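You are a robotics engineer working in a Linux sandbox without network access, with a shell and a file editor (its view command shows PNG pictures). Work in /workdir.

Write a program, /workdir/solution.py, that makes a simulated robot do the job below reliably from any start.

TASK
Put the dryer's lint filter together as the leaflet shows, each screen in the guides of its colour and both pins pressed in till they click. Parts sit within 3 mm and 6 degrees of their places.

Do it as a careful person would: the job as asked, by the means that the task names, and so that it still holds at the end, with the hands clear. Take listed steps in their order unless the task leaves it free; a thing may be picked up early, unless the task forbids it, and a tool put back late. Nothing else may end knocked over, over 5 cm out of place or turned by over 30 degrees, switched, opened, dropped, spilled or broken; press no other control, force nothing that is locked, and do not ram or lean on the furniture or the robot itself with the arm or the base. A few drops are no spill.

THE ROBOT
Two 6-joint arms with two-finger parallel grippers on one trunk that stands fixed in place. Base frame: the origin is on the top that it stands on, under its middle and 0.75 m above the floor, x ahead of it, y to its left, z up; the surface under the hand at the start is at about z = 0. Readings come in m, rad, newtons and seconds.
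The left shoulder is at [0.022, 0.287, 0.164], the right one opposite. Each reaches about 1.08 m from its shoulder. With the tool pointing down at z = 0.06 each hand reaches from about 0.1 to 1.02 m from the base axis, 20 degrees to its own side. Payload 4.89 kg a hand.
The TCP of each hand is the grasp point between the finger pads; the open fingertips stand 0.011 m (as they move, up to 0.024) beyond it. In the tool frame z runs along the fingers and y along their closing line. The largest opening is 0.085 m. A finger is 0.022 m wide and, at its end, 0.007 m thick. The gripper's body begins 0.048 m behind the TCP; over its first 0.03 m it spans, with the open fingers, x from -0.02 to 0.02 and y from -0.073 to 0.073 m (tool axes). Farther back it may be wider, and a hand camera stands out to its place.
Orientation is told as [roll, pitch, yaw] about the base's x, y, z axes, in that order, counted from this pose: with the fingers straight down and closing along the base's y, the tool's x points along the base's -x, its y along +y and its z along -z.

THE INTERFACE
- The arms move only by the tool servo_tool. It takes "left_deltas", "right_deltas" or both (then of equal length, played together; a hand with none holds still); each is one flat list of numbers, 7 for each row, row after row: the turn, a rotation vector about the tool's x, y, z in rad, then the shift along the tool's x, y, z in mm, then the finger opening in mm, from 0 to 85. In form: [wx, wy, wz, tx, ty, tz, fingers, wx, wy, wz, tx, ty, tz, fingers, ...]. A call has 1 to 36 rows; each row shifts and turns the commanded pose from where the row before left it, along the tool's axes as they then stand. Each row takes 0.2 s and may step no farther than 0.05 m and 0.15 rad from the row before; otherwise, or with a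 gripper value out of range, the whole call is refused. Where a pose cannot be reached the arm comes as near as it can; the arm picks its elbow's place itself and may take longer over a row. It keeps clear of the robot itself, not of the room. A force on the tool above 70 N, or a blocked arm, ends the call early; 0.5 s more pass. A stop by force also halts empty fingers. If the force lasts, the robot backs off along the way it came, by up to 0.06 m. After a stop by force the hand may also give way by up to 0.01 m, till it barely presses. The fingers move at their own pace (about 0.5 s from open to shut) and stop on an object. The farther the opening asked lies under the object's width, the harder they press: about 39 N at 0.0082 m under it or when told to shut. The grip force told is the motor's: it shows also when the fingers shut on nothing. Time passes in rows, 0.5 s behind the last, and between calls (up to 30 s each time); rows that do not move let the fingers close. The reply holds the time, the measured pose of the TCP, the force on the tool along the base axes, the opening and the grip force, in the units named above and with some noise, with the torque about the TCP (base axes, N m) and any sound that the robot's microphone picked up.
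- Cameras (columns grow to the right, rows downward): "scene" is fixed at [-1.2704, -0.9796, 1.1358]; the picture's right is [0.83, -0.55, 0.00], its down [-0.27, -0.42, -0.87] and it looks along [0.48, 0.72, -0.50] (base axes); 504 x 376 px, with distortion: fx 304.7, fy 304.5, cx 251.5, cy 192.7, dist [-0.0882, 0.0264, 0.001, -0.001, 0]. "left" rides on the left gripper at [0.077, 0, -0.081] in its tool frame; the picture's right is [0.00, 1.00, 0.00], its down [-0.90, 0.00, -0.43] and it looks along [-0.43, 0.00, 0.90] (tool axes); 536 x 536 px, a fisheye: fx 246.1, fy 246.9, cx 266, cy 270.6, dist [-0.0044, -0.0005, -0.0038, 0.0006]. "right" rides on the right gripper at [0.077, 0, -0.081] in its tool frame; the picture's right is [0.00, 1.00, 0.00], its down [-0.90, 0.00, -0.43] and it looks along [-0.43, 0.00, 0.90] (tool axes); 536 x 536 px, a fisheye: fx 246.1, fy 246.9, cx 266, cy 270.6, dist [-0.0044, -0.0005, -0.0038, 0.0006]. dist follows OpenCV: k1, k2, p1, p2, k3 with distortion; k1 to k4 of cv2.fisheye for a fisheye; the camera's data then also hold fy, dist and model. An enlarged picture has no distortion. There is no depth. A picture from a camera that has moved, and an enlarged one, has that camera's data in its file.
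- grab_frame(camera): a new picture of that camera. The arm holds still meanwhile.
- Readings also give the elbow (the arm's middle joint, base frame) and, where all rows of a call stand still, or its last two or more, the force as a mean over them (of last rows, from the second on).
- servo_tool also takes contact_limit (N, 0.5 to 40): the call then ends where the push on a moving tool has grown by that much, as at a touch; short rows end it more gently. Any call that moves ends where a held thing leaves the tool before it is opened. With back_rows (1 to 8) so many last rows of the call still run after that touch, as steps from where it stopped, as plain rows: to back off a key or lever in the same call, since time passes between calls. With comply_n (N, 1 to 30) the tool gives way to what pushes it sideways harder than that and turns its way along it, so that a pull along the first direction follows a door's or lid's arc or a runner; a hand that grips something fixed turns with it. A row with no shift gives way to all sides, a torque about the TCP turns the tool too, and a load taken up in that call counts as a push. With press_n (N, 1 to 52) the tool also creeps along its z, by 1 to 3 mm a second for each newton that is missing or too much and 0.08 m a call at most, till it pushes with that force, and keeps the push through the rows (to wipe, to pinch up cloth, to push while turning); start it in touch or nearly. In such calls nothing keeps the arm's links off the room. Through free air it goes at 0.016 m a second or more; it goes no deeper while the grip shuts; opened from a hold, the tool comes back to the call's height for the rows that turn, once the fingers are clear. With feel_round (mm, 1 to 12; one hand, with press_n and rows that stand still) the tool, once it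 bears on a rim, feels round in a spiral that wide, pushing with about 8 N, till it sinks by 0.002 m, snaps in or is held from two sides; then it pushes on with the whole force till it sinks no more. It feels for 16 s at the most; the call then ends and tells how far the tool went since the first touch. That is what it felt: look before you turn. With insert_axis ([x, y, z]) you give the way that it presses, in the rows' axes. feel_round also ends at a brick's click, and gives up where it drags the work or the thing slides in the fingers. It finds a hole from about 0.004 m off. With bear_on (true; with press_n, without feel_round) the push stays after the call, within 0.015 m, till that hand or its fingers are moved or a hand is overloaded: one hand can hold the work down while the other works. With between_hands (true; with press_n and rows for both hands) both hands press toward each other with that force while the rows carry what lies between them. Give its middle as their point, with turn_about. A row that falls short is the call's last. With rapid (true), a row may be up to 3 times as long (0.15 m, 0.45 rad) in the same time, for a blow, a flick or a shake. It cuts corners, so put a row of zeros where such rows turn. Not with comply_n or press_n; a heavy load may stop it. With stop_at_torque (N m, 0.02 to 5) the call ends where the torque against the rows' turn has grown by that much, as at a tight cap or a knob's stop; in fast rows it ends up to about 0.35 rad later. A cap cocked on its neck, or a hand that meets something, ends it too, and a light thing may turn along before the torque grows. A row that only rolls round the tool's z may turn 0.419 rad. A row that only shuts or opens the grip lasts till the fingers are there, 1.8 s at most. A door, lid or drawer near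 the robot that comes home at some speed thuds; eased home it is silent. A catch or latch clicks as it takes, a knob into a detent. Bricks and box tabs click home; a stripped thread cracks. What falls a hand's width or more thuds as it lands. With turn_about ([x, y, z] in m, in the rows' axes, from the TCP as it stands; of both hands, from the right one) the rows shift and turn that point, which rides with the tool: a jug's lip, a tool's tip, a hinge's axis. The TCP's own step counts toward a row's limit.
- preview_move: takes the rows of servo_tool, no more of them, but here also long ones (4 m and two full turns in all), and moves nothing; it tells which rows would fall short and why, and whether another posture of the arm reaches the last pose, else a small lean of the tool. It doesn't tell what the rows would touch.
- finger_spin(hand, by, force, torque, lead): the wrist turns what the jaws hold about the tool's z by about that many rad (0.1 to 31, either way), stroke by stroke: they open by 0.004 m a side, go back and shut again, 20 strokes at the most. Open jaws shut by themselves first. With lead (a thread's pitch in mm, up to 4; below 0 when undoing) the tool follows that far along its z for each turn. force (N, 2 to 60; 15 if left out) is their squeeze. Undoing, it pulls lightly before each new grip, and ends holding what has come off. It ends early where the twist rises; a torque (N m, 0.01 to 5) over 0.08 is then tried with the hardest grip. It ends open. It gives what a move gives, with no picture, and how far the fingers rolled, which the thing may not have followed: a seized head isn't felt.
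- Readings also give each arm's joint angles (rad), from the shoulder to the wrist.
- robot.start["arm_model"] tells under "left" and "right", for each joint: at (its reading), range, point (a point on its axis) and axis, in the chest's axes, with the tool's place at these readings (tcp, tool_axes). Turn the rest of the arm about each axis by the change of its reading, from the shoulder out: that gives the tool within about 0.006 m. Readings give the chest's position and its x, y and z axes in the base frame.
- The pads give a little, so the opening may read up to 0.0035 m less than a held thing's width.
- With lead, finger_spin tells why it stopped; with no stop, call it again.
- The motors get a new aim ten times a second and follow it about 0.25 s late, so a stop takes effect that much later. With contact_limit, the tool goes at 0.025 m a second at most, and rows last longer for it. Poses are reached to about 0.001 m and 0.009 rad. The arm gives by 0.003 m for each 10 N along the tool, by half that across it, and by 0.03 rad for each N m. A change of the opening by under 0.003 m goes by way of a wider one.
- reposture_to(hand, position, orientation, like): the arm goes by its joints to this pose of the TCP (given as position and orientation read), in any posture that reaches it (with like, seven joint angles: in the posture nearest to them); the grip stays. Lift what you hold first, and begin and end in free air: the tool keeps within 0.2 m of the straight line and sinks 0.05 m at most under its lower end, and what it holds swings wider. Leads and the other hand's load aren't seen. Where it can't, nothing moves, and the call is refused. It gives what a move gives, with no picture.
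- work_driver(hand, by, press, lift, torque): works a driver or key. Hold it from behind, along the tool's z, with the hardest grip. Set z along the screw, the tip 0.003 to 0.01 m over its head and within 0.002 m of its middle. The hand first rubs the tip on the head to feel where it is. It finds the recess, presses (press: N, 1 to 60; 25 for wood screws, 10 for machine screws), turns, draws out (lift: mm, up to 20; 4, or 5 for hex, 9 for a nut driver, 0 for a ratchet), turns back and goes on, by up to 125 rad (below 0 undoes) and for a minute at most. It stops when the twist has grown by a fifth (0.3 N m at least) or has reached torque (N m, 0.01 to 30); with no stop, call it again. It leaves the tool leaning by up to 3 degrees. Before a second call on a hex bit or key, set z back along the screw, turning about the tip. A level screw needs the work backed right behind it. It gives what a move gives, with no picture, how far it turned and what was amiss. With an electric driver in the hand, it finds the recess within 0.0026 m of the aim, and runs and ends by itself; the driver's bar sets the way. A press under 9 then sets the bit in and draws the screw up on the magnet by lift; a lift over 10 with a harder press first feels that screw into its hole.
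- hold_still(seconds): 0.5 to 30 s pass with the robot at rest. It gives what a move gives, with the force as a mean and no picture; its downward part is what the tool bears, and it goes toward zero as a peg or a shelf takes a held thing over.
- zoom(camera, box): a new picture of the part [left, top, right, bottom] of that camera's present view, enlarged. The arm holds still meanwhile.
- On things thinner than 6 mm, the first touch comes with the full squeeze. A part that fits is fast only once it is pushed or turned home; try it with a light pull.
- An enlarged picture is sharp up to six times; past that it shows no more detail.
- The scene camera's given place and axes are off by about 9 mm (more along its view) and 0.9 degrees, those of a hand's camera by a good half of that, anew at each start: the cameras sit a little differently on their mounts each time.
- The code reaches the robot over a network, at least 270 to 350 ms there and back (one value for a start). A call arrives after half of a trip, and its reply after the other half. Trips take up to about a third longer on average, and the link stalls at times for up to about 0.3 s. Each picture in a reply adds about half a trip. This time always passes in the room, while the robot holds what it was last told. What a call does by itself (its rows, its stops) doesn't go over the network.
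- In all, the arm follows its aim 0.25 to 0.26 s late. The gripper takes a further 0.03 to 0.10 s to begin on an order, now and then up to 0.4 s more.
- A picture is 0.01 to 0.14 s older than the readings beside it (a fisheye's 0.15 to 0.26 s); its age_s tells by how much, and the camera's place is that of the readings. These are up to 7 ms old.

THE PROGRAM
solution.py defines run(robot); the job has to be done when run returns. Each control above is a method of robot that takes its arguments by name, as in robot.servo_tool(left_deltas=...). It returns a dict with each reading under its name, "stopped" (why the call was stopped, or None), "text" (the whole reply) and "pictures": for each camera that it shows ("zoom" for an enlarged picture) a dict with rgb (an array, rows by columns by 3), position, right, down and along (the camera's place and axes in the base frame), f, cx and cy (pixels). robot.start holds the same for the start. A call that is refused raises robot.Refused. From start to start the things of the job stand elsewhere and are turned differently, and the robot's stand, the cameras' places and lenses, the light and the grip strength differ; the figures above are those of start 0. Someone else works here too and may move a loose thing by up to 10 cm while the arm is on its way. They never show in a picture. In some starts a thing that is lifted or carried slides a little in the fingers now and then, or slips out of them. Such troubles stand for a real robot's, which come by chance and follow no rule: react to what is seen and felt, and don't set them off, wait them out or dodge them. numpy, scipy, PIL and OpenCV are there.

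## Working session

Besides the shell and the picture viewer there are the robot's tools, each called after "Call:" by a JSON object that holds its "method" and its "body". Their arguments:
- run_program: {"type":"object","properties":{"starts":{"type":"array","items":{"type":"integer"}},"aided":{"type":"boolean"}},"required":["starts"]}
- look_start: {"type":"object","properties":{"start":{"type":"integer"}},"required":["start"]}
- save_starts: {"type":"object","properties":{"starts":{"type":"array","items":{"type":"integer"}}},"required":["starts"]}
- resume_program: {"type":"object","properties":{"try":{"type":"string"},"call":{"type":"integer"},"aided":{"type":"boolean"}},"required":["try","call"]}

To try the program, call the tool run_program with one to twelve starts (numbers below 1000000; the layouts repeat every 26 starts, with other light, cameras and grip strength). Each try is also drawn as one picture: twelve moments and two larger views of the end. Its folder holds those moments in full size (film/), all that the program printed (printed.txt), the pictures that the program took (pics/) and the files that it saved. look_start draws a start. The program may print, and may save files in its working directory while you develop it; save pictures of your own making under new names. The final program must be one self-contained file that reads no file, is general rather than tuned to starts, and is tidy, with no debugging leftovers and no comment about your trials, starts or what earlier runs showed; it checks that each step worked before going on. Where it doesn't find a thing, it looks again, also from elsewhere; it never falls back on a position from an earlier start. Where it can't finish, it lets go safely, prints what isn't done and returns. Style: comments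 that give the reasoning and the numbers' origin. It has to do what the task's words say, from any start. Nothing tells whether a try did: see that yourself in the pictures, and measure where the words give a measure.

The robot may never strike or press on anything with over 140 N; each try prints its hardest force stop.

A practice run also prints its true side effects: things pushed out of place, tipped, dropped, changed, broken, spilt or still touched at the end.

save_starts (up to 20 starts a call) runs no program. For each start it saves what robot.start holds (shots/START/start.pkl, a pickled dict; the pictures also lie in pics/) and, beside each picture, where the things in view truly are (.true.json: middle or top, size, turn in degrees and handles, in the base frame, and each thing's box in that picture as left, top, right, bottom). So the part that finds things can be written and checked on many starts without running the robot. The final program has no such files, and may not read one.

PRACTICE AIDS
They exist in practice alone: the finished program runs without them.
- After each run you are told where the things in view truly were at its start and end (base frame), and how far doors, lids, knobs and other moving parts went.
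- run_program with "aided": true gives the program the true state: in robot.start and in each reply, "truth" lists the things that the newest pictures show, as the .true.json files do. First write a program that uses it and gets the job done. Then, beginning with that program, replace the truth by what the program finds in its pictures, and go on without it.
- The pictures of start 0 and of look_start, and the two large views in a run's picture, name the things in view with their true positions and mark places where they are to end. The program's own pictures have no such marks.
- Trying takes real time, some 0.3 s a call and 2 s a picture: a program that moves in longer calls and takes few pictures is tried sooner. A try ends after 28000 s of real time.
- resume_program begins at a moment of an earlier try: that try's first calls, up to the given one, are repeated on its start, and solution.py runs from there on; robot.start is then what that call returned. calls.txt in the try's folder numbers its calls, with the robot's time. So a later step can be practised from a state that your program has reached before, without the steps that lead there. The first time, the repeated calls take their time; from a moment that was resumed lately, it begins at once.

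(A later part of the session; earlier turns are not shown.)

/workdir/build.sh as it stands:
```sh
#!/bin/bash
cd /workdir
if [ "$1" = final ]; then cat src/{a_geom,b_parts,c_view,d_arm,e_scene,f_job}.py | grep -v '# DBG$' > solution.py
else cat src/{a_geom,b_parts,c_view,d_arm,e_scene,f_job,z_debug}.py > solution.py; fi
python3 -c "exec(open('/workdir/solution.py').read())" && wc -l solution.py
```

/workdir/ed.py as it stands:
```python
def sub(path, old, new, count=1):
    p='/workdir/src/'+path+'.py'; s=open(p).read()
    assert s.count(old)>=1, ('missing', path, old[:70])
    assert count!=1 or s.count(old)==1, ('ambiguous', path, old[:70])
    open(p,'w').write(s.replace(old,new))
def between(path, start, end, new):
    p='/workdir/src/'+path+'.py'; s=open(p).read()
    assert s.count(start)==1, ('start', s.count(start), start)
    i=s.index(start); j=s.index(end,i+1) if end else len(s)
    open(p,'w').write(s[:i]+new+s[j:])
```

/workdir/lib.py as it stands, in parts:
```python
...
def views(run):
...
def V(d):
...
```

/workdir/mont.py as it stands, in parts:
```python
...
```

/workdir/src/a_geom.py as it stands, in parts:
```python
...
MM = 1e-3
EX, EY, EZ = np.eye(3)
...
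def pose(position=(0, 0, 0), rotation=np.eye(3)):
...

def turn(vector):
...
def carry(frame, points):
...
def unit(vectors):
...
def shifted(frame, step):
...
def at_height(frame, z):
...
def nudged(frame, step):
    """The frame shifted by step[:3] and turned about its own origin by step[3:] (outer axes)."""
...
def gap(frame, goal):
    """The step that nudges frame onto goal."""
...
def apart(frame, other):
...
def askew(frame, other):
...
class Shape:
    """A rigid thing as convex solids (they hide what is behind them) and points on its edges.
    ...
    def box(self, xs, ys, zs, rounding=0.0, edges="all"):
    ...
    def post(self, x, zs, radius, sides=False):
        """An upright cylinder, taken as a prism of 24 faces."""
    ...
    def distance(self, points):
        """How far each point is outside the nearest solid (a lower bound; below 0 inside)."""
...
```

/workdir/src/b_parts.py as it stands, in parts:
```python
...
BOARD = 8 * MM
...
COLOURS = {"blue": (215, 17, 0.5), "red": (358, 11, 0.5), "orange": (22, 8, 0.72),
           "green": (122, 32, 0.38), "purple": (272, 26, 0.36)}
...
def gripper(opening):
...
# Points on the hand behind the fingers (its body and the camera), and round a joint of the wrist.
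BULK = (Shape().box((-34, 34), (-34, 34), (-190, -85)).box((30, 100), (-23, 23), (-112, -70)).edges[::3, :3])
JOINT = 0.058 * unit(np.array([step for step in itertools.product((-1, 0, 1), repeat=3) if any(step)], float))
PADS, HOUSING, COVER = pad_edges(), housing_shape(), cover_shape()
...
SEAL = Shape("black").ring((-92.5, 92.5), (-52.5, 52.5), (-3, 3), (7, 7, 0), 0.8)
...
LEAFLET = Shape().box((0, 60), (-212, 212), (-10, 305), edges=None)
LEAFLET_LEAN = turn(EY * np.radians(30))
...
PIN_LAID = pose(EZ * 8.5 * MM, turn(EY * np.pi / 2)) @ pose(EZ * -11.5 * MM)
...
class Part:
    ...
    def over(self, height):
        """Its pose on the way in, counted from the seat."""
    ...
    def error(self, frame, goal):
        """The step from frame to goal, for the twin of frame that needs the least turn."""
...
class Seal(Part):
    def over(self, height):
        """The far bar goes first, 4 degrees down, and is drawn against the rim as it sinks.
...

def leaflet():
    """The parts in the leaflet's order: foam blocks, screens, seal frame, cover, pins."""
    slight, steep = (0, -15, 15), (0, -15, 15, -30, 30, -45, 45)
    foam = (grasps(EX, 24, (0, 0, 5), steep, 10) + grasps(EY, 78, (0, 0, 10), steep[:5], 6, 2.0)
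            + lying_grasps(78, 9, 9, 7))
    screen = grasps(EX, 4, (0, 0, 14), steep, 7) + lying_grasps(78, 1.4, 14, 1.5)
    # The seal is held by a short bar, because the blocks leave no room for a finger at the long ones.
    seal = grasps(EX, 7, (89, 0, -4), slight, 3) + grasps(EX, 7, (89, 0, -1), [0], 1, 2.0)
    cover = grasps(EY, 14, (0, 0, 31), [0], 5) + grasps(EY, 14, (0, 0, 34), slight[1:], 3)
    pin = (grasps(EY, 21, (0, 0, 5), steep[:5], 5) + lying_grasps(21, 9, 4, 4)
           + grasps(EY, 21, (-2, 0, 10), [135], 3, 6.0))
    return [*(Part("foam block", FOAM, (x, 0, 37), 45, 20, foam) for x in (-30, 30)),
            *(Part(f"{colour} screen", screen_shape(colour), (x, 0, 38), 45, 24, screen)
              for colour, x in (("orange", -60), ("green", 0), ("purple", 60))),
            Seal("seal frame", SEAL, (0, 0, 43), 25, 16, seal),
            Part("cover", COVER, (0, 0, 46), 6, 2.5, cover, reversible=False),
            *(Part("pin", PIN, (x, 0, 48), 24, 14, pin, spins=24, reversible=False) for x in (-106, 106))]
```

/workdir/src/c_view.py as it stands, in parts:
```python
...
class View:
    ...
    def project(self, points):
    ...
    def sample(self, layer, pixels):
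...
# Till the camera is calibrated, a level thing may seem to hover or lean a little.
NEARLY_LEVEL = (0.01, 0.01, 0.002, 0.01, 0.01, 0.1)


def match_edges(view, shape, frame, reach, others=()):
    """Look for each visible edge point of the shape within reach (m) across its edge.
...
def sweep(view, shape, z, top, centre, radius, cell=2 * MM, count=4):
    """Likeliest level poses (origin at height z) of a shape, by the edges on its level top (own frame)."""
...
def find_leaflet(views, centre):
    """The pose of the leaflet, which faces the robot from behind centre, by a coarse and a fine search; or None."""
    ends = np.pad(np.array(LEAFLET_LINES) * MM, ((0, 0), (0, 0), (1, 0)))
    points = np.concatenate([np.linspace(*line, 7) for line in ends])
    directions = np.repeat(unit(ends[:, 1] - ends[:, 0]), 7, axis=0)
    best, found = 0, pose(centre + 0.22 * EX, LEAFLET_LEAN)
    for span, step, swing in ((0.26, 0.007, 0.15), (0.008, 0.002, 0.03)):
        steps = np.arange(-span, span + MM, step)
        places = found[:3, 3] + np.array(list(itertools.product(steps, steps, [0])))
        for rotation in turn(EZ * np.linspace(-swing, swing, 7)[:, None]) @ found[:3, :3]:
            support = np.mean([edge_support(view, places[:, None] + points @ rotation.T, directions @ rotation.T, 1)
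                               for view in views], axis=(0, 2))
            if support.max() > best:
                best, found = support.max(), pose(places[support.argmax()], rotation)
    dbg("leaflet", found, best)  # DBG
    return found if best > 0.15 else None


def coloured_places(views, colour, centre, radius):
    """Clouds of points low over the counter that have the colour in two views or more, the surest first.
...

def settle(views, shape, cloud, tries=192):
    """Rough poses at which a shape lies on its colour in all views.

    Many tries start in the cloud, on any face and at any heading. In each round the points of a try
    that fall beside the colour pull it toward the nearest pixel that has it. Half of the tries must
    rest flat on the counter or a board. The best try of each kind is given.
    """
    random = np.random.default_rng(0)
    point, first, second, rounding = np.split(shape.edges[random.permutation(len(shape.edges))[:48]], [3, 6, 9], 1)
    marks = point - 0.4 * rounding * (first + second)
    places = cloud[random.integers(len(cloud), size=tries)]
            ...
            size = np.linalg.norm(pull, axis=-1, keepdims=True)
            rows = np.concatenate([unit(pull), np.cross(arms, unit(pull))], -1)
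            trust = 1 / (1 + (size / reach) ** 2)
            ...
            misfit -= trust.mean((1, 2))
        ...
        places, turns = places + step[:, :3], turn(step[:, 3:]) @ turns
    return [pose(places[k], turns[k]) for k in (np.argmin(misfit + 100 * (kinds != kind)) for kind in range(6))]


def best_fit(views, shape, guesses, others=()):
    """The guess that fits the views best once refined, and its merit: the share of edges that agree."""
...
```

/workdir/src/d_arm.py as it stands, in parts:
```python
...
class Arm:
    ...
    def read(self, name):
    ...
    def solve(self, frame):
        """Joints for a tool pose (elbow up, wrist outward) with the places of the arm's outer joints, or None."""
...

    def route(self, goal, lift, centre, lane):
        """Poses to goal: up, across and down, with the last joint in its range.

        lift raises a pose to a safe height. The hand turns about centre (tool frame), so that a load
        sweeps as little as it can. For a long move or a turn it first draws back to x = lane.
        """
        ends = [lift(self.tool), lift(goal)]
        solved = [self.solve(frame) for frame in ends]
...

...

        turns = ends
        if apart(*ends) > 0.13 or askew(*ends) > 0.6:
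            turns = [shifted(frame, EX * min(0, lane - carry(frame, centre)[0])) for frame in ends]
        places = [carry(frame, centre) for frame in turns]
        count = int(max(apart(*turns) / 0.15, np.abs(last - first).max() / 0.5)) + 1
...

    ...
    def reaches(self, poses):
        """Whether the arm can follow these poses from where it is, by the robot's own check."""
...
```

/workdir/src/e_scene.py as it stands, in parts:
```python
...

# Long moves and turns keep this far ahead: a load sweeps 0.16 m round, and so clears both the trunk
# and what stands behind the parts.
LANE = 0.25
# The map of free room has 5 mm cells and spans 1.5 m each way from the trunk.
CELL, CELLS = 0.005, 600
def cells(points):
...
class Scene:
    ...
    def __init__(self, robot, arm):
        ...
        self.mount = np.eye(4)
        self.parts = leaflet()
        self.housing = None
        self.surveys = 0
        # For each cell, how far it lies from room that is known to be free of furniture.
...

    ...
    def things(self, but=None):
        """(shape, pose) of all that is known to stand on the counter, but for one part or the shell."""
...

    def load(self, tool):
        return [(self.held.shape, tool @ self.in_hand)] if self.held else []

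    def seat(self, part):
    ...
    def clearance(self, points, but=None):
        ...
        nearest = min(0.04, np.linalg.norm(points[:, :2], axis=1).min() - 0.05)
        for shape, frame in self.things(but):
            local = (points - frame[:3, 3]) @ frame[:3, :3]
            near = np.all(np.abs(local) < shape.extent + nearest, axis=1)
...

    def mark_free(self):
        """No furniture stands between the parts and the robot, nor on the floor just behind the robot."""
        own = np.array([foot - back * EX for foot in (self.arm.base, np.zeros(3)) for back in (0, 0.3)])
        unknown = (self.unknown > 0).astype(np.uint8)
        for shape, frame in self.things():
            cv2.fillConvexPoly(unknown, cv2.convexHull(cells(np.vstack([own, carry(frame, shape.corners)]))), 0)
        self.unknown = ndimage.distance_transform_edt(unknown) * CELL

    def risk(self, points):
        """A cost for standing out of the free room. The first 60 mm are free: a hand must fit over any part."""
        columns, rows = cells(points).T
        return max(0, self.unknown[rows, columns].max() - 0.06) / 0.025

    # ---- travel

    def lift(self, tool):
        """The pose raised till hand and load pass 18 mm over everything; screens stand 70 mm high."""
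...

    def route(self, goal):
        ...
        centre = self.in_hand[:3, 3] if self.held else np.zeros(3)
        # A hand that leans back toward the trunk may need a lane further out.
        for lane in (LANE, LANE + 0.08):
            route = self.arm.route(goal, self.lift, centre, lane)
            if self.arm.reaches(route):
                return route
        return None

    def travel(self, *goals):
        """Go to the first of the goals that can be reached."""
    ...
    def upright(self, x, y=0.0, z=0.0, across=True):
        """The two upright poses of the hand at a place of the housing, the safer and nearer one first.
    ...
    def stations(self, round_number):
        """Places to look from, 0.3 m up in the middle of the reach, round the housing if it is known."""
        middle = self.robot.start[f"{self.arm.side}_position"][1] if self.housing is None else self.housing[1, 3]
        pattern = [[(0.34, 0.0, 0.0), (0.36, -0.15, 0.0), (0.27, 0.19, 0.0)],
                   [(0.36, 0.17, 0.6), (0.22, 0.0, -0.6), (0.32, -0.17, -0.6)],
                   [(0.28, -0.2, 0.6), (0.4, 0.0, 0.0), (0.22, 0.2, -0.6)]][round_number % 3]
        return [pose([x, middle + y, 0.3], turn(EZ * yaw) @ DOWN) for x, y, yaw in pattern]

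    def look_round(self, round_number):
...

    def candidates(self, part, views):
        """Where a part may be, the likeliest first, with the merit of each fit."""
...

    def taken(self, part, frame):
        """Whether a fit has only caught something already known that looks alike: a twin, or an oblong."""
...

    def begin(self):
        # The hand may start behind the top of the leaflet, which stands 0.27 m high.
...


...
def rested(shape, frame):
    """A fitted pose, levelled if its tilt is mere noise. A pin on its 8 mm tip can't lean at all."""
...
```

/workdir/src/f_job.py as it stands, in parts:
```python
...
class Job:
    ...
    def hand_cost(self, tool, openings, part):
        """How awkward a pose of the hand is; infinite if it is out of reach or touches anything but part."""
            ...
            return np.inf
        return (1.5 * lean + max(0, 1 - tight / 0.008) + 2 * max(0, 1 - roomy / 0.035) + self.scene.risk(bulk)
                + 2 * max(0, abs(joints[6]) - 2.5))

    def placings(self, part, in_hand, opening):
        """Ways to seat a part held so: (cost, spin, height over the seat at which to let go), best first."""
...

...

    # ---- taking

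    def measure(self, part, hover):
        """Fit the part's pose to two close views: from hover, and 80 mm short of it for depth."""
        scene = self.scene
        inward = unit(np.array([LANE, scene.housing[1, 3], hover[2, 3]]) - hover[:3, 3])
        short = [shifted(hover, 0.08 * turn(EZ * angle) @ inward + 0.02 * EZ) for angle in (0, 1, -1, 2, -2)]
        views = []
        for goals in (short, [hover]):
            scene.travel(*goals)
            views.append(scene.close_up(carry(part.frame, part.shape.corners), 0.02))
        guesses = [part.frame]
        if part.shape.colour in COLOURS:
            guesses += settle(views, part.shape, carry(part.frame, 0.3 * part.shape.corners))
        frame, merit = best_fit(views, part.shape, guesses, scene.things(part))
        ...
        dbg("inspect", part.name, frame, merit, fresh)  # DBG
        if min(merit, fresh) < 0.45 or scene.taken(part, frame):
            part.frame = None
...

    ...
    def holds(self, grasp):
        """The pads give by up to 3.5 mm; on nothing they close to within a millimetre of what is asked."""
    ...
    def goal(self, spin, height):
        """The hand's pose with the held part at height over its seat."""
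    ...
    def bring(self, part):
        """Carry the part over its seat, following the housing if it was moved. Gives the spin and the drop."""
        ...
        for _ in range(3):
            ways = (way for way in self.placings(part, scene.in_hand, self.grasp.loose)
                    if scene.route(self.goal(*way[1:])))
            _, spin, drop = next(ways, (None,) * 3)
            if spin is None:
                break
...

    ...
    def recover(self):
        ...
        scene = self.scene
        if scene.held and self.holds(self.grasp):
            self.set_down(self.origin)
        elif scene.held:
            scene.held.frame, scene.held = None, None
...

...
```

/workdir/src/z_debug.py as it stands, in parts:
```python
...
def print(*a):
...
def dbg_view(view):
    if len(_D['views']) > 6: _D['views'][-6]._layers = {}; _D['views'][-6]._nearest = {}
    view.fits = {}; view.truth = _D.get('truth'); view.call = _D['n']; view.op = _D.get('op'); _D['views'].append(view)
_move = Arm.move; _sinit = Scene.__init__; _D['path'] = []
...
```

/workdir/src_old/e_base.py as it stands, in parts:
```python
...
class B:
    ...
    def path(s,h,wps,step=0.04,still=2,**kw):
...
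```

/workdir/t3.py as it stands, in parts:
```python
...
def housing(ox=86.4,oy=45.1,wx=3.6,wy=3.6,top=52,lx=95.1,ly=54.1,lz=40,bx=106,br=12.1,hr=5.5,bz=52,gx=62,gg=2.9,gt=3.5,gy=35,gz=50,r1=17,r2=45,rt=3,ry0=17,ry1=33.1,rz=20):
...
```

View /workdir/v/a.png

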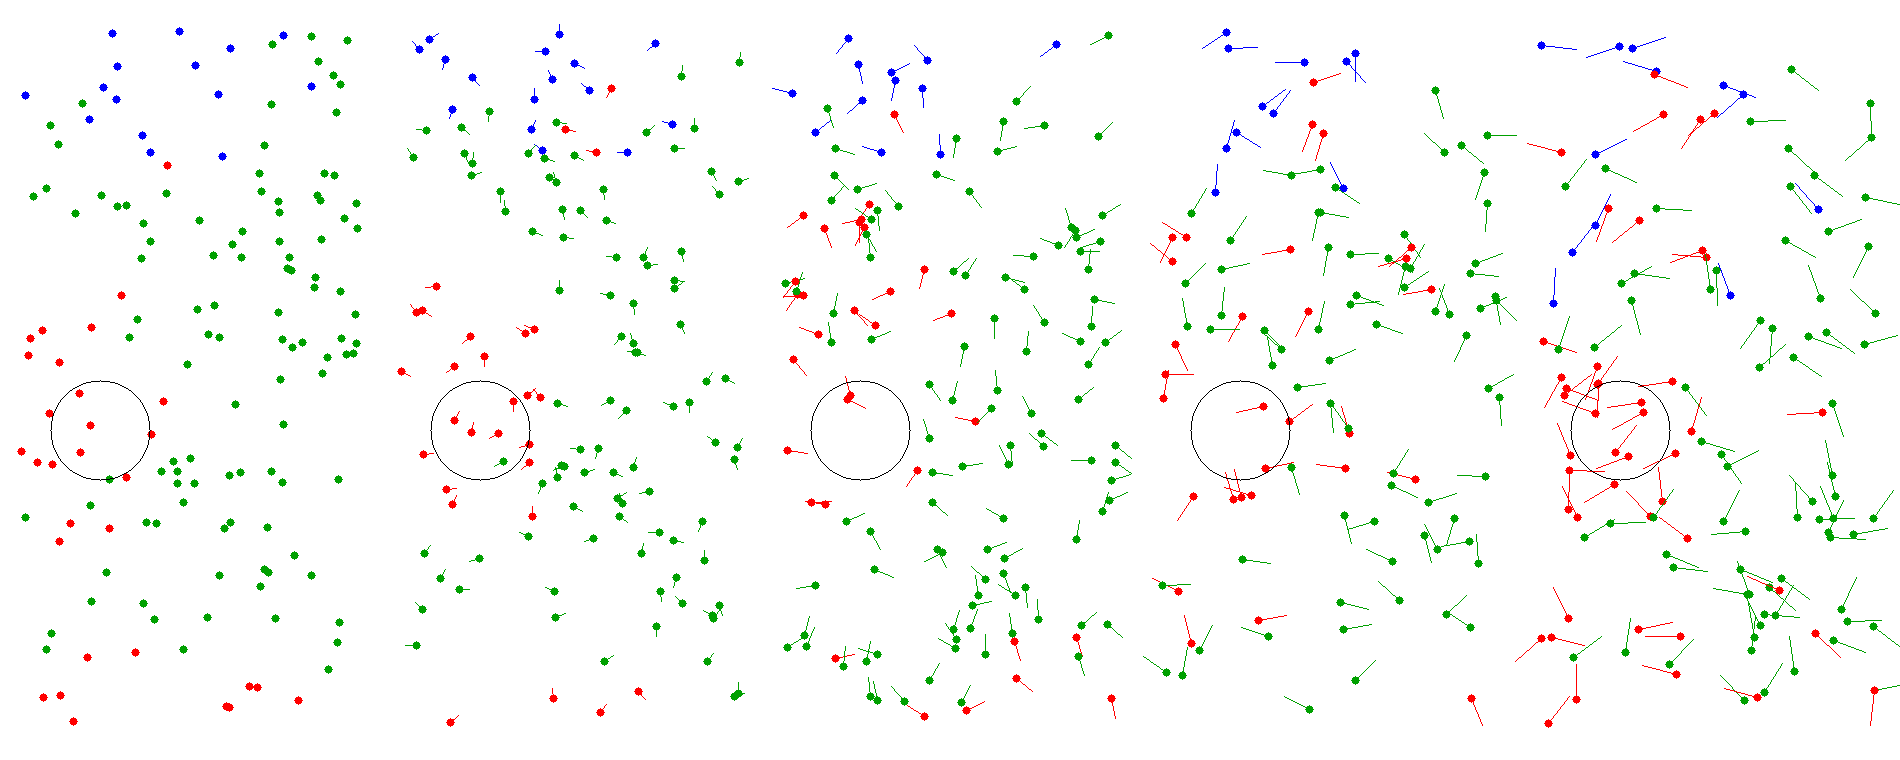

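```bash
cd /workdir; cat > t22.py <<'E'
from lib import *
D=views('014_start21'); ims=[]
for i in (7,9,77):
    v=V(D[i]); s=np.arange(-200,200)*MM
    g=np.stack([*np.meshgrid(s,-s),np.zeros((400,400))],-1)
    im=(255*(v.sample(v.rgb,v.project(g))[...,::-1]/255)**.6).astype('u1').copy()
    for k in range(0,400,50): cv2.line(im,(k,195),(k,205),(0,255,255)); cv2.line(im,(195,k),(205,k),(0,255,255))
    ims.append(im)
cv2.imwrite('v/a.png',np.hstack(ims))
E
python3 t22.py
```

```text
(no output)
```

View /workdir/v/a.png

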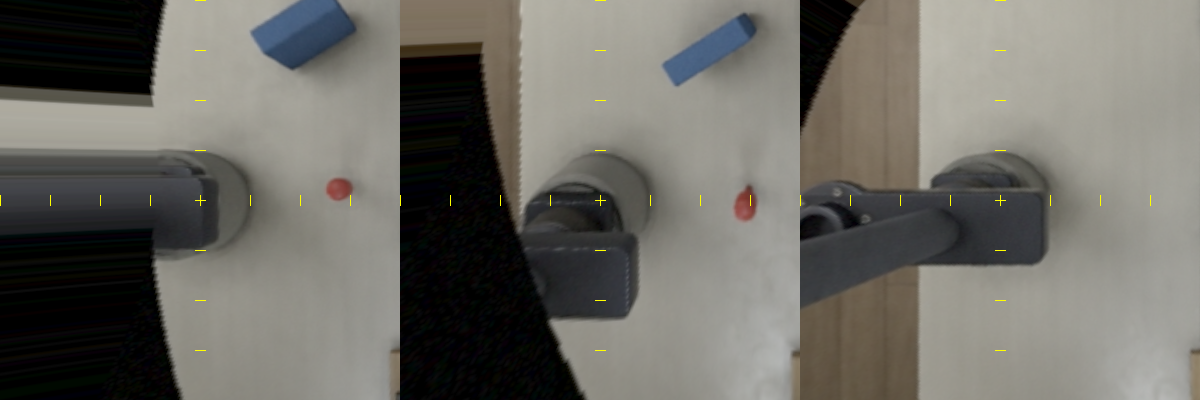

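```bash
cd /workdir; cp -r src src_014; cat > /tmp/e.py <<'E'
from ed import *
# --- parts
sub('b_parts','def leaflet():\n    """The parts in','def parts_list():\n    """The parts in')
sub('b_parts','''BULK = (Shape().box((-34, 34), (-34, 34), (-190, -85)).box((30, 100), (-23, 23), (-112, -70)).edges[::3, :3])''',
'''BULK = Shape().box((-34, 34), (-34, 34), (-190, -85)).box((30, 100), (-23, 23), (-112, -70)).edges[::3, :3]''')
# --- view
sub('c_view','return found if best > 0.15 else None','# The leaflet scores about 0.5, clutter about 0.1.\n    return found if best > 0.3 else None')
sub('c_view','''def settle(views, shape, cloud, tries=192):
    """Rough poses at which a shape lies on its colour in all views.
''','''def settle(views, shape, cloud, others, tries=192):
    """Rough poses at which a shape lies on its colour in all views, but not on a twin of it in others.
''')
sub('c_view','''    return [pose(places[k], turns[k]) for k in (np.argmin(misfit + 100''','''    for twin in (frame for other, frame in others if other is shape):
        misfit += 10 * (np.linalg.norm(places - twin[:3, 3], axis=1) < TWIN)
    return [pose(places[k], turns[k]) for k in (np.argmin(misfit + 100''')
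sub('c_view','''NEARLY_LEVEL = (0.01, 0.01, 0.002, 0.01, 0.01, 0.1)
''','''NEARLY_LEVEL = (0.01, 0.01, 0.002, 0.01, 0.01, 0.1)
# Two blocks or two pins can't be nearer to each other than their 21 mm of thickness, less the error.
TWIN = 0.018
''')
# --- arm
between('d_arm','    def route(self, goal, lift, centre, lane):','        ends = [lift','''    def route(self, goal, lift, centre, lane):
        """Poses to goal: up, across and down, with the last joint in its range.

        lift raises a pose to a safe height. The hand turns about centre (tool frame), so that a load
        sweeps as little as it can. Long moves and turns are made in the lane, a box given by two corners.
        """
''')
sub('d_arm','''        turns = ends
        if apart(*ends) > 0.13 or askew(*ends) > 0.6:
            turns = [shifted(frame, EX * min(0, lane - carry(frame, centre)[0])) for frame in ends]
''','''        def in_lane(frame):
            place = carry(frame, centre)[:2]
            return shifted(frame, np.r_[np.clip(place, *lane) - place, 0])

        turns = list(map(in_lane, ends)) if apart(*ends) > 0.13 or askew(*ends) > 0.6 else ends
''')
# --- scene
between('e_scene','# Long moves and turns keep','# The map of free room','''# The lane for long moves and turns lies this far ahead and is twice this wide. A load sweeps 0.16 m
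# round, and there clears the trunk as well as what stands behind and beside the parts.
LANE, LANE_SIDE = 0.25, 0.18
''')
sub('e_scene','''        self.parts = leaflet()
        self.housing = None
''','''        self.parts = parts_list()
        self.housing = self.leaflet = None
''')
sub('e_scene','''    def load(self, tool):''','''    def stand(self):
        return [] if self.leaflet is None else [(LEAFLET, self.leaflet)]

    def middle(self):
        """How far to the left the work lies, by the best mark that is known."""
        start = pose(self.robot.start[f"{self.arm.side}_position"])
        return next(frame[1, 3] for frame in (self.leaflet, self.housing, start) if frame is not None)

    def load(self, tool):''')
sub('e_scene','''        for shape, frame in self.things(but):
            local = (points''','''        for shape, frame in self.things(but) + self.stand():
            local = (points''')
between('e_scene','    def mark_free(self):','    # ---- travel','''    def mark_free(self):
        """No furniture stands among the parts, the leaflet and the robot, nor on the floor just behind it."""
        marks = [foot - back * EX for foot in (self.arm.base, np.zeros(3)) for back in (0, 0.3)]
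        marks += [frame[:3, 3] for _, frame in self.things()]
        marks += [corner for shape, frame in self.stand() for corner in carry(frame, shape.corners)]
        unknown = cv2.fillConvexPoly((self.unknown > 0).astype(np.uint8), cv2.convexHull(cells(np.array(marks))), 0)
        self.unknown = ndimage.distance_transform_edt(unknown) * CELL

    def risk(self, points):
        """A cost for standing out of the free room. It rises steeply past 50 mm, the least that a hand needs."""
        columns, rows = cells(points).T
        return (self.unknown[rows, columns].max() / 0.05) ** 3

''')
between('e_scene','        # A hand that leans back toward','            if self.arm.reaches(route)','''        # A hand that leans back toward the trunk may need a lane further out.
        for near, far in ((LANE - 0.07, LANE), (LANE, LANE), (LANE + 0.08, LANE + 0.08)):
            lane = (near, self.middle() - LANE_SIDE), (far, self.middle() + LANE_SIDE)
            route = self.arm.route(goal, self.lift, centre, lane)
''')
sub('e_scene','''        """Places to look from, 0.3 m up in the middle of the reach, round the housing if it is known."""
        middle = self.robot.start[f"{self.arm.side}_position"][1] if self.housing is None else self.housing[1, 3]
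''','''        """Places to look from, 0.3 m up in the middle of the reach."""
''')
sub('e_scene','pose([x, middle + y, 0.3]','pose([x, self.middle() + y, 0.3]')
between('e_scene','    def candidates(self, part, views):','    def begin(self):','''    def find(self, part, views):
        """The likeliest pose of a part in views from afar, or None."""
        shape, others = part.shape, self.things(part)
        centre, radius = self.housing[:3, 3], 0.5
        if shape.colour in COLOURS:
            fits = [best_fit(some, shape, settle(some, shape, cloud, others), others)
                    for cloud, some in coloured_places(views, shape.colour, centre, radius)]
        else:
            # Seal and cover lie on their board, or else on the counter or on the housing.
            top, levels = (0.003, (0.023, 0.003, 0.06)) if shape is SEAL else (0.029, (BOARD, 0.055))
            views = views[-3:]
            fits = [best_fit(views, shape, [guess], others) for z in levels[:1 if self.surveys == 1 else None]
                    for guess in sweep(views[self.surveys % len(views)], shape, z, top, centre, radius)]
        # Real parts score 0.6 and more; toys and guides less than 0.4.
        fits = [(frame, merit) for frame, merit in fits if merit > 0.45 and not self.mistaken(part, frame)]
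        dbg("survey", part.name, sorted(fits, key=lambda fit: -fit[1])[:3])  # DBG
        return rested(shape, max(fits, key=lambda fit: fit[1])[0]) if fits else None

    def mistaken(self, part, frame):
        """Whether a fit has only caught something that looks alike: a twin, another oblong, or a drawing."""
        for shape, other in self.things(part) + self.stand():
            if (shape is part.shape and apart(frame, other) < TWIN
                    or shape in (HOUSING, SEAL) and part.shape is COVER and apart(frame, other) < 0.06 > 2 * frame[2, 3]
                    or shape is LEAFLET and shape.distance(carry(inv(other), frame[None, :3, 3]))[0] < 0):
                return True
        # Nothing that a part could rest on is higher than the cover's 75 mm.
        return carry(frame, part.shape.corners)[:, 2].min() > 0.08

    def survey(self):
        """Look over the whole counter, from more and more places till all loose parts are found."""
        loose, views = [part for part in self.parts if not part.placed], []
        for part in loose:
            part.frame = None
        for _ in range(3):
            views += self.look_round(self.surveys)
            self.surveys += 1
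            if len(views) < 2:
                continue
            if self.leaflet is None:
                self.leaflet = find_leaflet(views[-3:], self.housing[:3, 3])
            for part in loose:
                if part.frame is None:
                    part.frame = self.find(part, views)
            if all(part.frame is not None for part in loose):
                break
        # Of two alike the one nearer to the housing goes first, as it may stand in the other's way.
        for first, second in zip(loose, loose[1:]):
            if first.shape is second.shape and second.frame is not None and (
                    first.frame is None or apart(second.frame, self.housing) < apart(first.frame, self.housing)):
                first.frame, second.frame = second.frame, first.frame
        self.mark_free()

''')
sub('e_scene','and apart(frame, other) < 0.06 > 2 * frame[2, 3]','and apart(frame, other) < 0.06 and low')
sub('e_scene','''        for shape, other in self.things(part) + self.stand():
''','''        low = frame[2, 3] < 0.035
        for shape, other in self.things(part) + self.stand():
''')
# --- job
sub('f_job','self.scene.risk(bulk)\n                + 2 * max','self.scene.risk(np.vstack([bulk, fingers]))\n                + 2 * max')
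sub('f_job','''        return (1.5 * lean + max(0, 1 - tight / 0.008) + 2 * max(0, 1 - roomy / 0.035) + self.scene.risk(np.vstack([bulk, fingers]))
                + 2 * max(0, abs(joints[6]) - 2.5))''','''        return (1.5 * lean + max(0, 1 - tight / 0.008) + 2 * max(0, 1 - roomy / 0.035)
                + self.scene.risk(np.vstack([bulk, fingers])) + 2 * max(0, abs(joints[6]) - 2.5))''')
between('f_job','    def placings(self','    # ---- taking','''    def placing(self, part, in_hand, opening):
        """The best way to seat a part held so: its cost, the spin, and the height over the seat at which to let go."""
        ways = []
        for spin in part.spins:
            drops = np.arange(0, part.fall + 1e-6, 2 * MM)
            tools = [self.scene.seat(part) @ spin @ part.over(drop) @ inv(in_hand) for drop in drops]
            if self.arm.solve(tools[0]) is not None and self.arm.solve(shifted(tools[0], EZ * 0.09)) is not None:
                for drop, tool in zip(drops, tools):
                    cost = self.hand_cost(tool, [opening], part)
                    if cost < np.inf:
                        ways.append((cost + drop / 0.01, spin, drop, tool))
                        break
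        ways.sort(key=lambda way: way[0])
        return next((way[:3] for way in ways if self.scene.route(way[3])), (np.inf, None, None))

    def picks(self, part, frame):
        """Each way to take a part at frame: cost, grasp and the hand's pose."""
        for grasp, twin in itertools.product(part.grasps, part.twins):
            tool = frame @ twin @ grasp.tool
            cost = grasp.cost + self.hand_cost(tool, [grasp.wide, grasp.width], part)
            if grasp.halfway and cost < np.inf:
                cost += self.hand_cost(frame @ twin @ PIN_LAID @ grasp.tool, [grasp.loose], part)
            if cost < np.inf:
                tried = sum(apart(tool, old) < 0.015 and askew(tool, old) < 0.5 for old in self.failed)
                yield cost + 2 * tried + 0.15 * askew(self.arm.tool, tool), grasp, tool

    def plan(self, part, frame):
        """The best grasp by which a part at frame can be both taken and seated, with the hand's pose; or None."""
        @functools.cache
        def seating(grasp):
            return 0 if grasp.halfway else self.placing(part, inv(grasp.tool), grasp.loose)[0]

        least, best = np.inf, None
        for cost, grasp, tool in sorted(self.picks(part, frame), key=lambda pick: pick[0]):
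            if cost < least and cost + seating(grasp) < least and self.scene.route(tool):
                least, best = cost + seating(grasp), (grasp, tool)
        dbg("plan", least, best and (best[0].width, best[1]))  # DBG
        return best

''')
sub('f_job','''            ways = (way for way in self.placings(part, scene.in_hand, self.grasp.loose)
                    if scene.route(self.goal(*way[1:])))
            _, spin, drop = next(ways, (None,) * 3)
''','''            _, spin, drop = self.placing(part, scene.in_hand, self.grasp.loose)
''')
sub('f_job','settle(views, part.shape, carry(part.frame, 0.3 * part.shape.corners))','settle(views, part.shape, carry(part.frame, 0.3 * part.shape.corners), scene.things(part))')
sub('f_job','scene.taken(part, frame)','scene.mistaken(part, frame)')
sub('f_job','np.array([LANE, scene.housing[1, 3], hover[2, 3]])','np.array([LANE, scene.middle(), hover[2, 3]])')
sub('f_job','''        if scene.held and self.holds(self.grasp):
            self.set_down''','''        if scene.held and self.holds(self.grasp):
            self.failed.append(self.origin)
            self.set_down''')
sub('z_debug',"_D['views'][-6]._layers = {}; _D['views'][-6]._nearest = {}","_D['views'][-6]._layers = {}; _D['views'][-6]._nearest = {}\n    for old in _D['views'][:-12]: old._layers = {}; old._nearest = {}; old.rgb = np.asarray(old.picture['rgb'], 'u1'); old.picture = {**old.picture, 'rgb': old.rgb}")
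E
python3 -c "import sys; sys.path.insert(0,'.'); exec(open('/tmp/e.py').read())"; ./build.sh
cat > sim.py <<'E'
# planning-only dry run over all layouts with the true places
import sys,pickle,re,ast,time,json,glob
for f in ('a_geom','b_parts','c_view','d_arm','e_scene','f_job'): exec(open(f'/workdir/src/{f}.py').read())
np.set_printoptions(precision=2,suppress=True,linewidth=200)
LOG=[]
def dbg(*a): LOG.append(a)
def dbg_reply(a): pass
lay={}
for l in open('lay.txt'):
    if l.startswith('=='): k=int(l.split()[1]); lay[k]=[]
    else:
        m=re.match(r'\s+(.*?) (\[.*?\]) (\[.*?\]) (\S+) (\d*)',l)
        if m: lay[k].append((m[1],np.array(ast.literal_eval(m[2])),float(m[4]),float(m[5] or 0)))
class Fake:
    class Refused(Exception): pass
    start=pickle.load(open('runs/014_start10/path.pkl','rb'))[1]
    def preview_move(self,**k): return {'text':''}
def sim(k,jitter=0,seed=0):
    rnd=np.random.default_rng(seed); job=Job(Fake()); sc=job.scene; arm=job.arm; L=lay[k]
    get=lambda n:[x for x in L if n in x[0]]
    F=lambda x:pose(x[1],turn(EZ*np.radians(x[2]))@turn(EY*np.radians(90 if x[3]>45 else 0)))
    sc.housing=at_height(F(get('housing')[0]),0); lf=get('leaflet')[0]
    LF=pose([*lf[1][:2],0],turn(EZ*np.radians(lf[2]+90)))@pose([-.0965,0,0],LEAFLET_LEAN); sc.leaflet=LF
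    obs={'leaflet':(Shape().box((0,6),(-210,210),(0,305),edges=None),LF),'trunk':(Shape().post(0,(0,120),50).post(-55,(0,700),25),np.eye(4))}
    t=(get('cream trolley') or [(0,[.488,lf[1][1]+.507],-90)])[0]
    obs['trolley']=(Shape().box((-188,188),(-118,118),(0,724),edges=None),pose([*t[1][:2],0],turn(EZ*np.radians(t[2]+90))))
    used=[]
    for p in sc.parts:
        c=[x for x in get(p.name.split()[0]) if not any(x is u for u in used)]
        c.sort(key=lambda x:np.linalg.norm(x[1]-sc.housing[:3,3]))
        if c: used.append(c[0]); p.frame=F(c[0]) if p.shape is not COVER else at_height(F(c[0]),BOARD)
    sc.mark_free(); arm.tool=sc.stations(0)[2]; worst={}; notes=[]
    def move(poses,*a,**kw):
        for a,b in zip([arm.tool,*poses],poses):
            g=gap(a,b); n=int(max(np.linalg.norm(g[:3])/.02,np.linalg.norm(g[3:])/.15))+1
            for s in np.arange(1,n+1)/n:
                T=nudged(a,g*s); P={'hand':np.vstack([carry(T,BULK),carry(T,gripper(round(arm.asked,2)).corners)])}; so=arm.solve(T)
                if so: P['wrist']=(so[1][:,None]+JOINT).reshape(-1,3)
                if sc.held: P['load']=carry(T@sc.in_hand,sc.held.shape.edges[:,:3])
                for on,(sh,G) in obs.items():
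                    for pn,q in P.items():
                        d=sh.distance(carry(inv(G),q)).min()
                        if d<worst.get(on,(9,))[0]: worst[on]=(d,pn,p.name[:5],np.round(T[:3,3],2))
        arm.tool=poses[-1]
    arm.move=move; job.check_hold=lambda:0; job.sees_housing=lambda:True; tp=0
    for p in sc.parts:
        if p.frame is not None:
            t0=time.time(); way=job.plan(p,p.frame); tp=max(tp,time.time()-t0)
            if way is None: notes.append(p.name+' NOWAY')
            else:
                g,tool=way; lean=np.degrees(np.arccos(min(1,-tool[2,2])))
                notes.append(f'{p.name[:2]}{LOG[-1][1]:.1f}'+(f'/{lean:.0f}' if lean>1 else '')+('W' if g.width>.07 else ''))
                hover=sc.lift(tool); inward=unit(np.array([LANE,sc.middle(),hover[2,3]])-hover[:3,3]); arm.asked=.085
                try:
                    sc.travel(shifted(hover,.08*inward+.02*EZ),hover); sc.travel(hover); arm.asked=g.wide; move([tool])
                    sc.held,sc.in_hand,job.grasp,job.origin=p,inv(g.tool),g,tool
                    spin,drop=job.bring(p); move([job.goal(spin,drop)]); sc.held=None; arm.asked=.085
                    if drop: notes[-1]+=f'd{drop*1e3:.0f}'
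                    along=p.seat[0,3]; sc.travel(*map(sc.lift,sc.upright(along-np.sign(along)*.02,z=.15)+sc.upright(along,0,.15,False)))
                except Trouble as e: notes.append(str(e)); sc.held=None
        p.frame,p.placed=sc.seat(p),True
    print(k,' '.join(notes),f'{tp:.1f}s |',' | '.join(f'{n} {v[0]*1e3:.0f} {v[1]} {v[2]} {v[3]}' for n,v in worst.items() if v[0]<.03))
if __name__=='__main__':
    for k in map(int,sys.argv[1:] or range(26)): sim(k)
E
python3 sim.py
```

```text
1716 solution.py
0 fo0.7 fo1.2/15 or1.8/15 gr3.8 pu1.0 se3.7d16 co5.6/15 pi2.9/15d4 pi0.9 3.6s | trunk 24 hand foam  [0.17 0.04 0.07] | trolley 22 hand green [0.36 0.31 0.11]
1 fo0.5 fo3.5/45 or0.9 gr4.4 pu1.0 se3.0d16 co4.7/15 pi0.8 pi2.2/15 3.0s | trolley 18 hand green [0.39 0.31 0.11]
2 fo0.1 fo3.7 or1.0 gr3.9 pu1.1 se3.3d16 co6.7/15 pi0.9 pi2.4 3.4s | trolley 22 hand green [0.36 0.31 0.11]
3 fo8.3/60Wd10 fo4.1 or1.0 gr2.8 pu1.0 se4.0d16 co5.8/15 pi2.6/15d4 pi0.9 3.6s | leaflet 17 hand pin [ 0.42 -0.01  0.05] | trolley 22 hand green [0.36 0.26 0.11]
4 fo0.5 fo6.8/15 or1.0 gr4.0 pu1.1 se3.1d16 co5.0/15 pi1.1 pi0.8 3.8s | trolley 22 hand green [0.36 0.31 0.11]
5 fo7.1/30Wd10 fo3.6 or0.9 gr1.7 pu0.9 se3.8d16 co8.1/15 pi1.2 pi2.3 2.7s | trolley 5 wrist pin [0.36 0.34 0.14]
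6 fo9.9/45Wd18 fo2.6/15 or0.8 gr3.3 pu0.8 se3.4d16 co5.7/15 pi0.9 pi0.9 3.4s | trolley 22 hand green [0.36 0.31 0.11]
7 fo0.1 fo3.7 or1.0 gr3.8 pu1.0 se4.6d16 co9.3/15 pi1.1 pi2.8/15d4 4.3s | leaflet 14 hand pin [0.45 0.23 0.07] | trunk 13 hand seal  [ 0.14 -0.03  0.1 ] | trolley 22 hand green [0.36 0.26 0.11]
8 fo0.0 fo0.6 or0.9 gr4.6 pu2.0/15 se4.1d16 co7.8/15 pi1.0 pi3.0/15 4.9s | trolley 3 hand green [0.37 0.33 0.11]
9 fo2.0/15 fo1.0 or0.9 gr3.9 pu1.0 se5.4d16 co11.8/15 pi2.0 pi2.3 4.3s | leaflet 14 hand pin [0.44 0.21 0.07] | trunk 16 load cover [ 0.13 -0.12  0.15] | trolley 22 hand green [0.36 0.26 0.11]
10 fo1.3/15 fo3.8 or1.0 gr4.4 pu1.0 se3.4d16 co5.6/15 pi0.9 pi2.1 3.6s | leaflet 8 hand pin [0.44 0.03 0.05]
11 fo0.2 fo0.3 or0.8 gr4.2 pu0.9 se3.0d16 co5.7/15 pi1.3 pi2.5/15 3.4s | trolley 10 hand green [0.39 0.32 0.11]
12 fo1.4/15 fo2.8 or1.0 gr3.7 pu1.1 se5.6d16 co10.3/15 pi1.1 pi0.8 3.9s | trunk 19 hand pin [ 0.14 -0.02  0.08] | trolley -7 hand foam  [0.26 0.3  0.11]
13 fo0.9 fo1.6/15 or0.8 gr2.2 pu0.8 se3.4d16 co5.7/15 pi0.9 pi2.3/15 3.6s | trolley 20 load foam  [0.45 0.34 0.08]
14 fo0.0 fo6.4/15Wd6 or0.9 gr2.1 pu0.9 se3.6d16 co8.5/15 pi1.9/15 pi1.9/15 2.8s | trolley 22 hand green [0.36 0.31 0.11]
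15 fo0.1 fo10.1/25Wd16 or0.8 gr1.1 pu0.8 se3.1d16 co24.9/15 pi0.9 pi1.9/15 2.6s | leaflet 29 load cover [ 0.4  -0.28  0.15] | trolley 14 load foam  [0.25 0.36 0.04]
16 fo0.2 fo1.6/15 or0.8 gr1.4 pu0.8 se3.0d16 co5.0/15 pi1.0 pi2.7/15 3.4s | leaflet 19 hand pin [0.42 0.1  0.05] | trolley 22 hand green [0.36 0.31 0.11]
17 fo10.3/45Wd18 fo5.1/15 or0.8 gr3.8 pu0.9 se3.2d16 co6.3/15 pi1.8/15 pi1.4 4.5s | leaflet 15 wrist foam  [0.47 0.3  0.06] | trolley 22 hand green [0.36 0.31 0.11]
18 fo0.2 fo1.5/15 or0.8 gr3.7 pu0.9 se3.0d16 co4.6/15 pi0.9 pi0.9 3.0s | leaflet 29 hand pin [0.42 0.09 0.05] | trolley 22 hand green [0.36 0.31 0.11]
19 fo1.6/15 fo4.2 or1.0 gr4.5 pu1.1 se2.9d16 co3.8/15 pi2.8/30 pi1.2 3.5s | 
20 fo3.7 fo4.2 or1.0 gr3.9 pu1.1 se3.3d16 co5.5/15 pi1.3 pi0.9 5.0s | leaflet 17 hand foam  [0.47 0.29 0.06] | trolley 22 hand green [0.36 0.31 0.11]
21 fo0.9/15 fo13.6/35Wd14 or1.0 gr4.3 pu1.0 se3.8d16 co7.4/15 pi1.8/15 pi1.0 4.5s | leaflet 28 load cover [ 0.39 -0.07  0.15] | trolley 17 wrist foam  [0.19 0.33 0.11]
22 fo0.1 fo10.9/45Wd12 or1.0 gr4.5 pu1.1 se4.8d16 co9.9/15 0.2s | trolley 27 hand green [0.37 0.25 0.11]
23 fo0.1 fo1.6 or1.0 gr4.6 pu1.2 se3.4d16 co5.3/15 pi2.6/15d4 pi0.8 3.5s | trunk 26 hand orang [ 0.15 -0.04  0.09] | trolley 3 hand green [0.39 0.33 0.11]
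24 fo1.0/15 fo4.9Wd4 or0.9 gr1.1 pu0.9 se2.5d16 co1.3/15 pi1.8/15 2.3s | trolley 22 hand green [ 0.36 -0.09  0.11]
25 fo0.0 fo4.0 or0.8 gr4.2 pu0.9 se3.0d16 co5.5/15 pi1.7/15 pi1.9/15 4.8s | trolley 15 hand green [0.39 0.31 0.11]
```

```bash
cd /workdir; cat > /tmp/e.py <<'E'
from ed import *
between('e_scene','    def mark_free(self):','        self.unknown = ndimage','''    def mark_free(self):
        """No furniture stands among the parts, the leaflet and the robot, whose shoulder sweeps 0.2 m round."""
        sweeps = [self.arm.base + 0.2 * turn(EZ * angle) @ EX for angle in np.radians(range(0, 360, 30))]
        marks = np.vstack([*sweeps, -0.3 * EX, *(frame[:3, 3] for _, frame in self.things()),
                           *(carry(frame, shape.corners) for shape, frame in self.stand())])
        unknown = cv2.fillConvexPoly((self.unknown > 0).astype(np.uint8), cv2.convexHull(cells(marks)), 0)
''')
sub('b_parts','slight[1:], 3)','slight[1:], 3, 1.0)')
between('f_job','    def measure(self','        views = []','''    def measure(self, part, hover):
        """Fit the part's pose to two close views, taken 75 mm apart for depth.

        Even the nearer one keeps 20 mm short of hover, as the open hand is the widest.
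        """
        scene = self.scene
        inward = unit(np.array([LANE, scene.middle(), hover[2, 3]]) - hover[:3, 3])
        short = [shifted(hover, 0.095 * turn(EZ * angle) @ inward + 0.02 * EZ) for angle in (0, 1, -1, 2, -2)]
''')
sub('f_job','for goals in (short, [hover]):','for goals in (short, [shifted(hover, 0.02 * inward), hover]):')
E
python3 -c "import sys; sys.path.insert(0,'.'); exec(open('/tmp/e.py').read())"; sed -i 's/sc.travel(shifted(hover,.08\*inward+.02\*EZ),hover); sc.travel(hover); arm.asked=g.wide; move(\[tool\])/sc.travel(shifted(hover,.095*inward+.02*EZ),hover); sc.travel(shifted(hover,.02*inward),hover); arm.asked=g.wide; move([hover,tool])/' sim.py; python3 sim.py; python3 -m cProfile -s tottime sim.py 0 | head -22 | cut -c1-130
```

```text
0 fo0.7 fo1.2/15 or1.8/15 gr3.8 pu1.0 se3.1d16 co0.1 pi2.9/15d4 pi0.9 4.9s | trunk 24 hand foam  [0.17 0.04 0.07] | trolley 26 hand green [0.36 0.31 0.11]
1 fo0.5 fo3.3/45 or0.9 gr4.4 pu1.0 se2.7d16 co0.2 pi0.8 pi2.2/15 3.8s | trolley 22 hand green [0.39 0.31 0.11]
2 fo0.1 fo3.7 or1.0 gr3.9 pu1.1 se2.7d16 co0.0 pi0.9 pi2.5/15d4 3.2s | trolley 26 hand green [0.36 0.31 0.11]
3 fo8.3/60Wd10 fo4.1 or1.0 gr2.8 pu1.0 se2.6d16 co0.0 pi2.6/15d4 pi0.9 3.6s | leaflet 17 hand pin [ 0.42 -0.01  0.05] | trolley 26 hand green [0.36 0.26 0.11]
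4 fo0.5 fo6.8/15 or1.0 gr4.0 pu1.1 se2.6d16 co0.0 pi1.1 pi0.8 4.0s | trolley 26 hand green [0.36 0.31 0.11]
5 fo7.1/30Wd10 fo3.6 or0.9 gr1.7 pu0.9 se2.5d16 co0.1 pi1.2 pi2.3 3.1s | trolley 5 wrist pin [0.36 0.34 0.14]
6 fo9.8/45Wd18 fo2.6/15 or0.8 gr3.3 pu0.8 se2.7d16 co0.2 pi0.9 pi0.9 4.0s | trolley 26 hand green [0.36 0.31 0.11]
7 fo0.1 fo3.7 or1.0 gr3.8 pu1.0 se2.6d16 co0.1 pi1.0 pi2.8/15d4 4.4s | leaflet 14 hand pin [0.45 0.23 0.07] | trunk 13 hand seal  [ 0.14 -0.03  0.1 ] | trolley 26 hand green [0.36 0.26 0.11]
8 fo0.0 fo0.6 or0.9 gr4.6 pu2.0/15 se2.9d16 co0.2 pi1.0 pi3.0/15 4.2s | trolley 7 hand green [0.37 0.33 0.11]
9 fo2.0/15 fo1.0 or0.9 gr3.9 pu1.0 se2.5d16 co0.1 pi2.0 pi2.0/15 3.9s | leaflet 14 hand pin [0.44 0.21 0.07] | trolley 26 hand green [0.36 0.26 0.11]
10 fo1.3/15 fo3.8 or1.0 gr4.4 pu1.0 se2.8d16 co0.1 pi0.9 pi2.1 4.7s | leaflet 8 hand pin [0.44 0.03 0.05]
11 fo0.2 fo0.3 or0.8 gr4.2 pu0.9 se2.4d16 co0.2 pi1.3 pi2.0/15 3.1s | trolley 14 hand green [0.39 0.32 0.11]
12 fo1.4/15 fo2.8 or1.0 gr3.7 pu1.1 se2.7d16 co0.0 pi1.1 pi0.8 2.8s | trunk 19 hand pin [ 0.14 -0.02  0.08] | trolley -5 hand foam  [0.26 0.3  0.11]
13 fo0.9 fo1.6/15 or0.8 gr2.2 pu0.8 se2.8d16 co0.2 pi0.9 pi2.0/15 3.3s | trolley 20 load foam  [0.45 0.34 0.08]
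14 fo0.0 fo6.4/15Wd6 or0.9 gr2.1 pu0.9 se2.5d16 co0.1 pi1.8/15 pi1.9/15 3.7s | trolley 26 hand green [0.36 0.31 0.11]
15 fo0.1 fo10.1/25Wd16 or0.8 gr1.1 pu0.8 se2.8d16 co1.5 pi0.9 pi1.8/15 3.6s | leaflet 29 load cover [ 0.4  -0.28  0.14] | trolley 14 load foam  [0.25 0.36 0.04]
16 fo0.2 fo1.6/15 or0.8 gr1.4 pu0.8 se2.4d16 co0.2 pi1.0 pi2.2/15 3.3s | leaflet 19 hand pin [0.42 0.1  0.05] | trolley 26 hand green [0.36 0.31 0.11]
17 fo10.3/45Wd18 fo5.1/15 or0.8 gr3.8 pu0.9 se2.6d16 co0.2 pi1.7/15 pi1.4 4.1s | leaflet 15 wrist foam  [0.47 0.3  0.06] | trolley 26 hand green [0.36 0.31 0.11]
18 fo0.2 fo1.5/15 or0.8 gr3.7 pu0.9 se2.7d16 co0.2 pi0.9 pi0.9 3.6s | leaflet 29 hand pin [0.42 0.09 0.05] | trolley 26 hand green [0.36 0.31 0.11]
19 fo1.6/15 fo4.2 or1.0 gr4.5 pu1.1 se2.7d16 co0.0 pi2.8/30 pi1.2 4.0s | 
20 fo3.7 fo4.2 or1.0 gr3.9 pu1.1 se2.6d16 co0.0 pi0.8 pi0.9 4.1s | leaflet 17 hand foam  [0.47 0.29 0.06] | trolley 26 hand green [0.36 0.31 0.11]
21 fo0.9/15 fo13.6/35Wd14 or1.0 gr4.3 pu1.0 se2.7d16 co0.1 pi1.8/15 pi1.0 5.2s | leaflet 28 load cover [ 0.38 -0.08  0.14] | trolley 17 wrist foam  [0.19 0.33 0.11]
22 fo0.1 fo10.8/45Wd12 or1.0 gr4.5 pu1.1 se2.6d16 co0.0 0.2s | 
23 fo0.1 fo1.6 or1.0 gr4.6 pu1.2 se2.7d16 co0.0 pi2.5/15d4 pi0.8 3.7s | trunk 26 hand orang [ 0.15 -0.04  0.09] | trolley 7 hand green [0.39 0.33 0.11]
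24 fo1.0/15 fo5.0Wd4 or0.9 gr1.3 pu0.9 se2.5d16 co2.0/15 pi1.8/15 2.3s | trolley 26 hand green [ 0.36 -0.09  0.11]
25 fo0.0 fo4.0 or0.8 gr4.2 pu0.9 se2.4d16 co0.2 pi1.7/15 pi1.7/15 4.3s | trolley 19 hand green [0.39 0.31 0.11]
0 fo0.7 fo1.2/15 or1.8/15 gr3.8 pu1.0 se3.1d16 co0.1 pi2.9/15d4 pi0.9 5.4s | trunk 24 hand foam  [0.17 0.04 0.07] | trolley 26 han
         4384786 function calls (4363592 primitive calls) in 13.363 seconds

   Ordered by: internal time

   ncalls  tottime  percall  cumtime  percall filename:lineno(function)
   342689    4.727    0.000    4.727    0.000 {method 'reduce' of 'numpy.ufunc' objects}
    11798    1.908    0.000    6.131    0.001 <string>:186(distance)
     9161    0.908    0.000    7.981    0.001 <string>:61(clearance)
     7242    0.549    0.000    1.640    0.000 <string>:47(solve)
    20446    0.340    0.000    0.489    0.000 _index_tricks_impl.py:344(__getitem__)
    24082    0.233    0.000    0.429    0.000 _linalg.py:2623(norm)
    24388    0.226    0.000    0.226    0.000 <string>:33(carry)
    30736    0.200    0.000    0.326    0.000 shape_base.py:220(vstack)
     7335    0.194    0.000    0.606    0.000 numeric.py:1556(cross)
    10684    0.183    0.000    0.193    0.000 <string>:25(turn)
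     5089    0.166    0.000   10.362    0.002 <string>:20(hand_cost)
    44014    0.143    0.000    0.219    0.000 numeric.py:1420(normalize_axis_tuple)
    61066    0.113    0.000    0.608    0.000 fromnumeric.py:89(_wrapreduction_any_all)
    10480    0.108    0.000    0.225    0.000 _linalg.py:557(inv)
    22005    0.102    0.000    0.371    0.000 numeric.py:1482(moveaxis)
   170927    0.101    0.000    3.979    0.000 {method 'max' of 'numpy.ndarray' objects}
```

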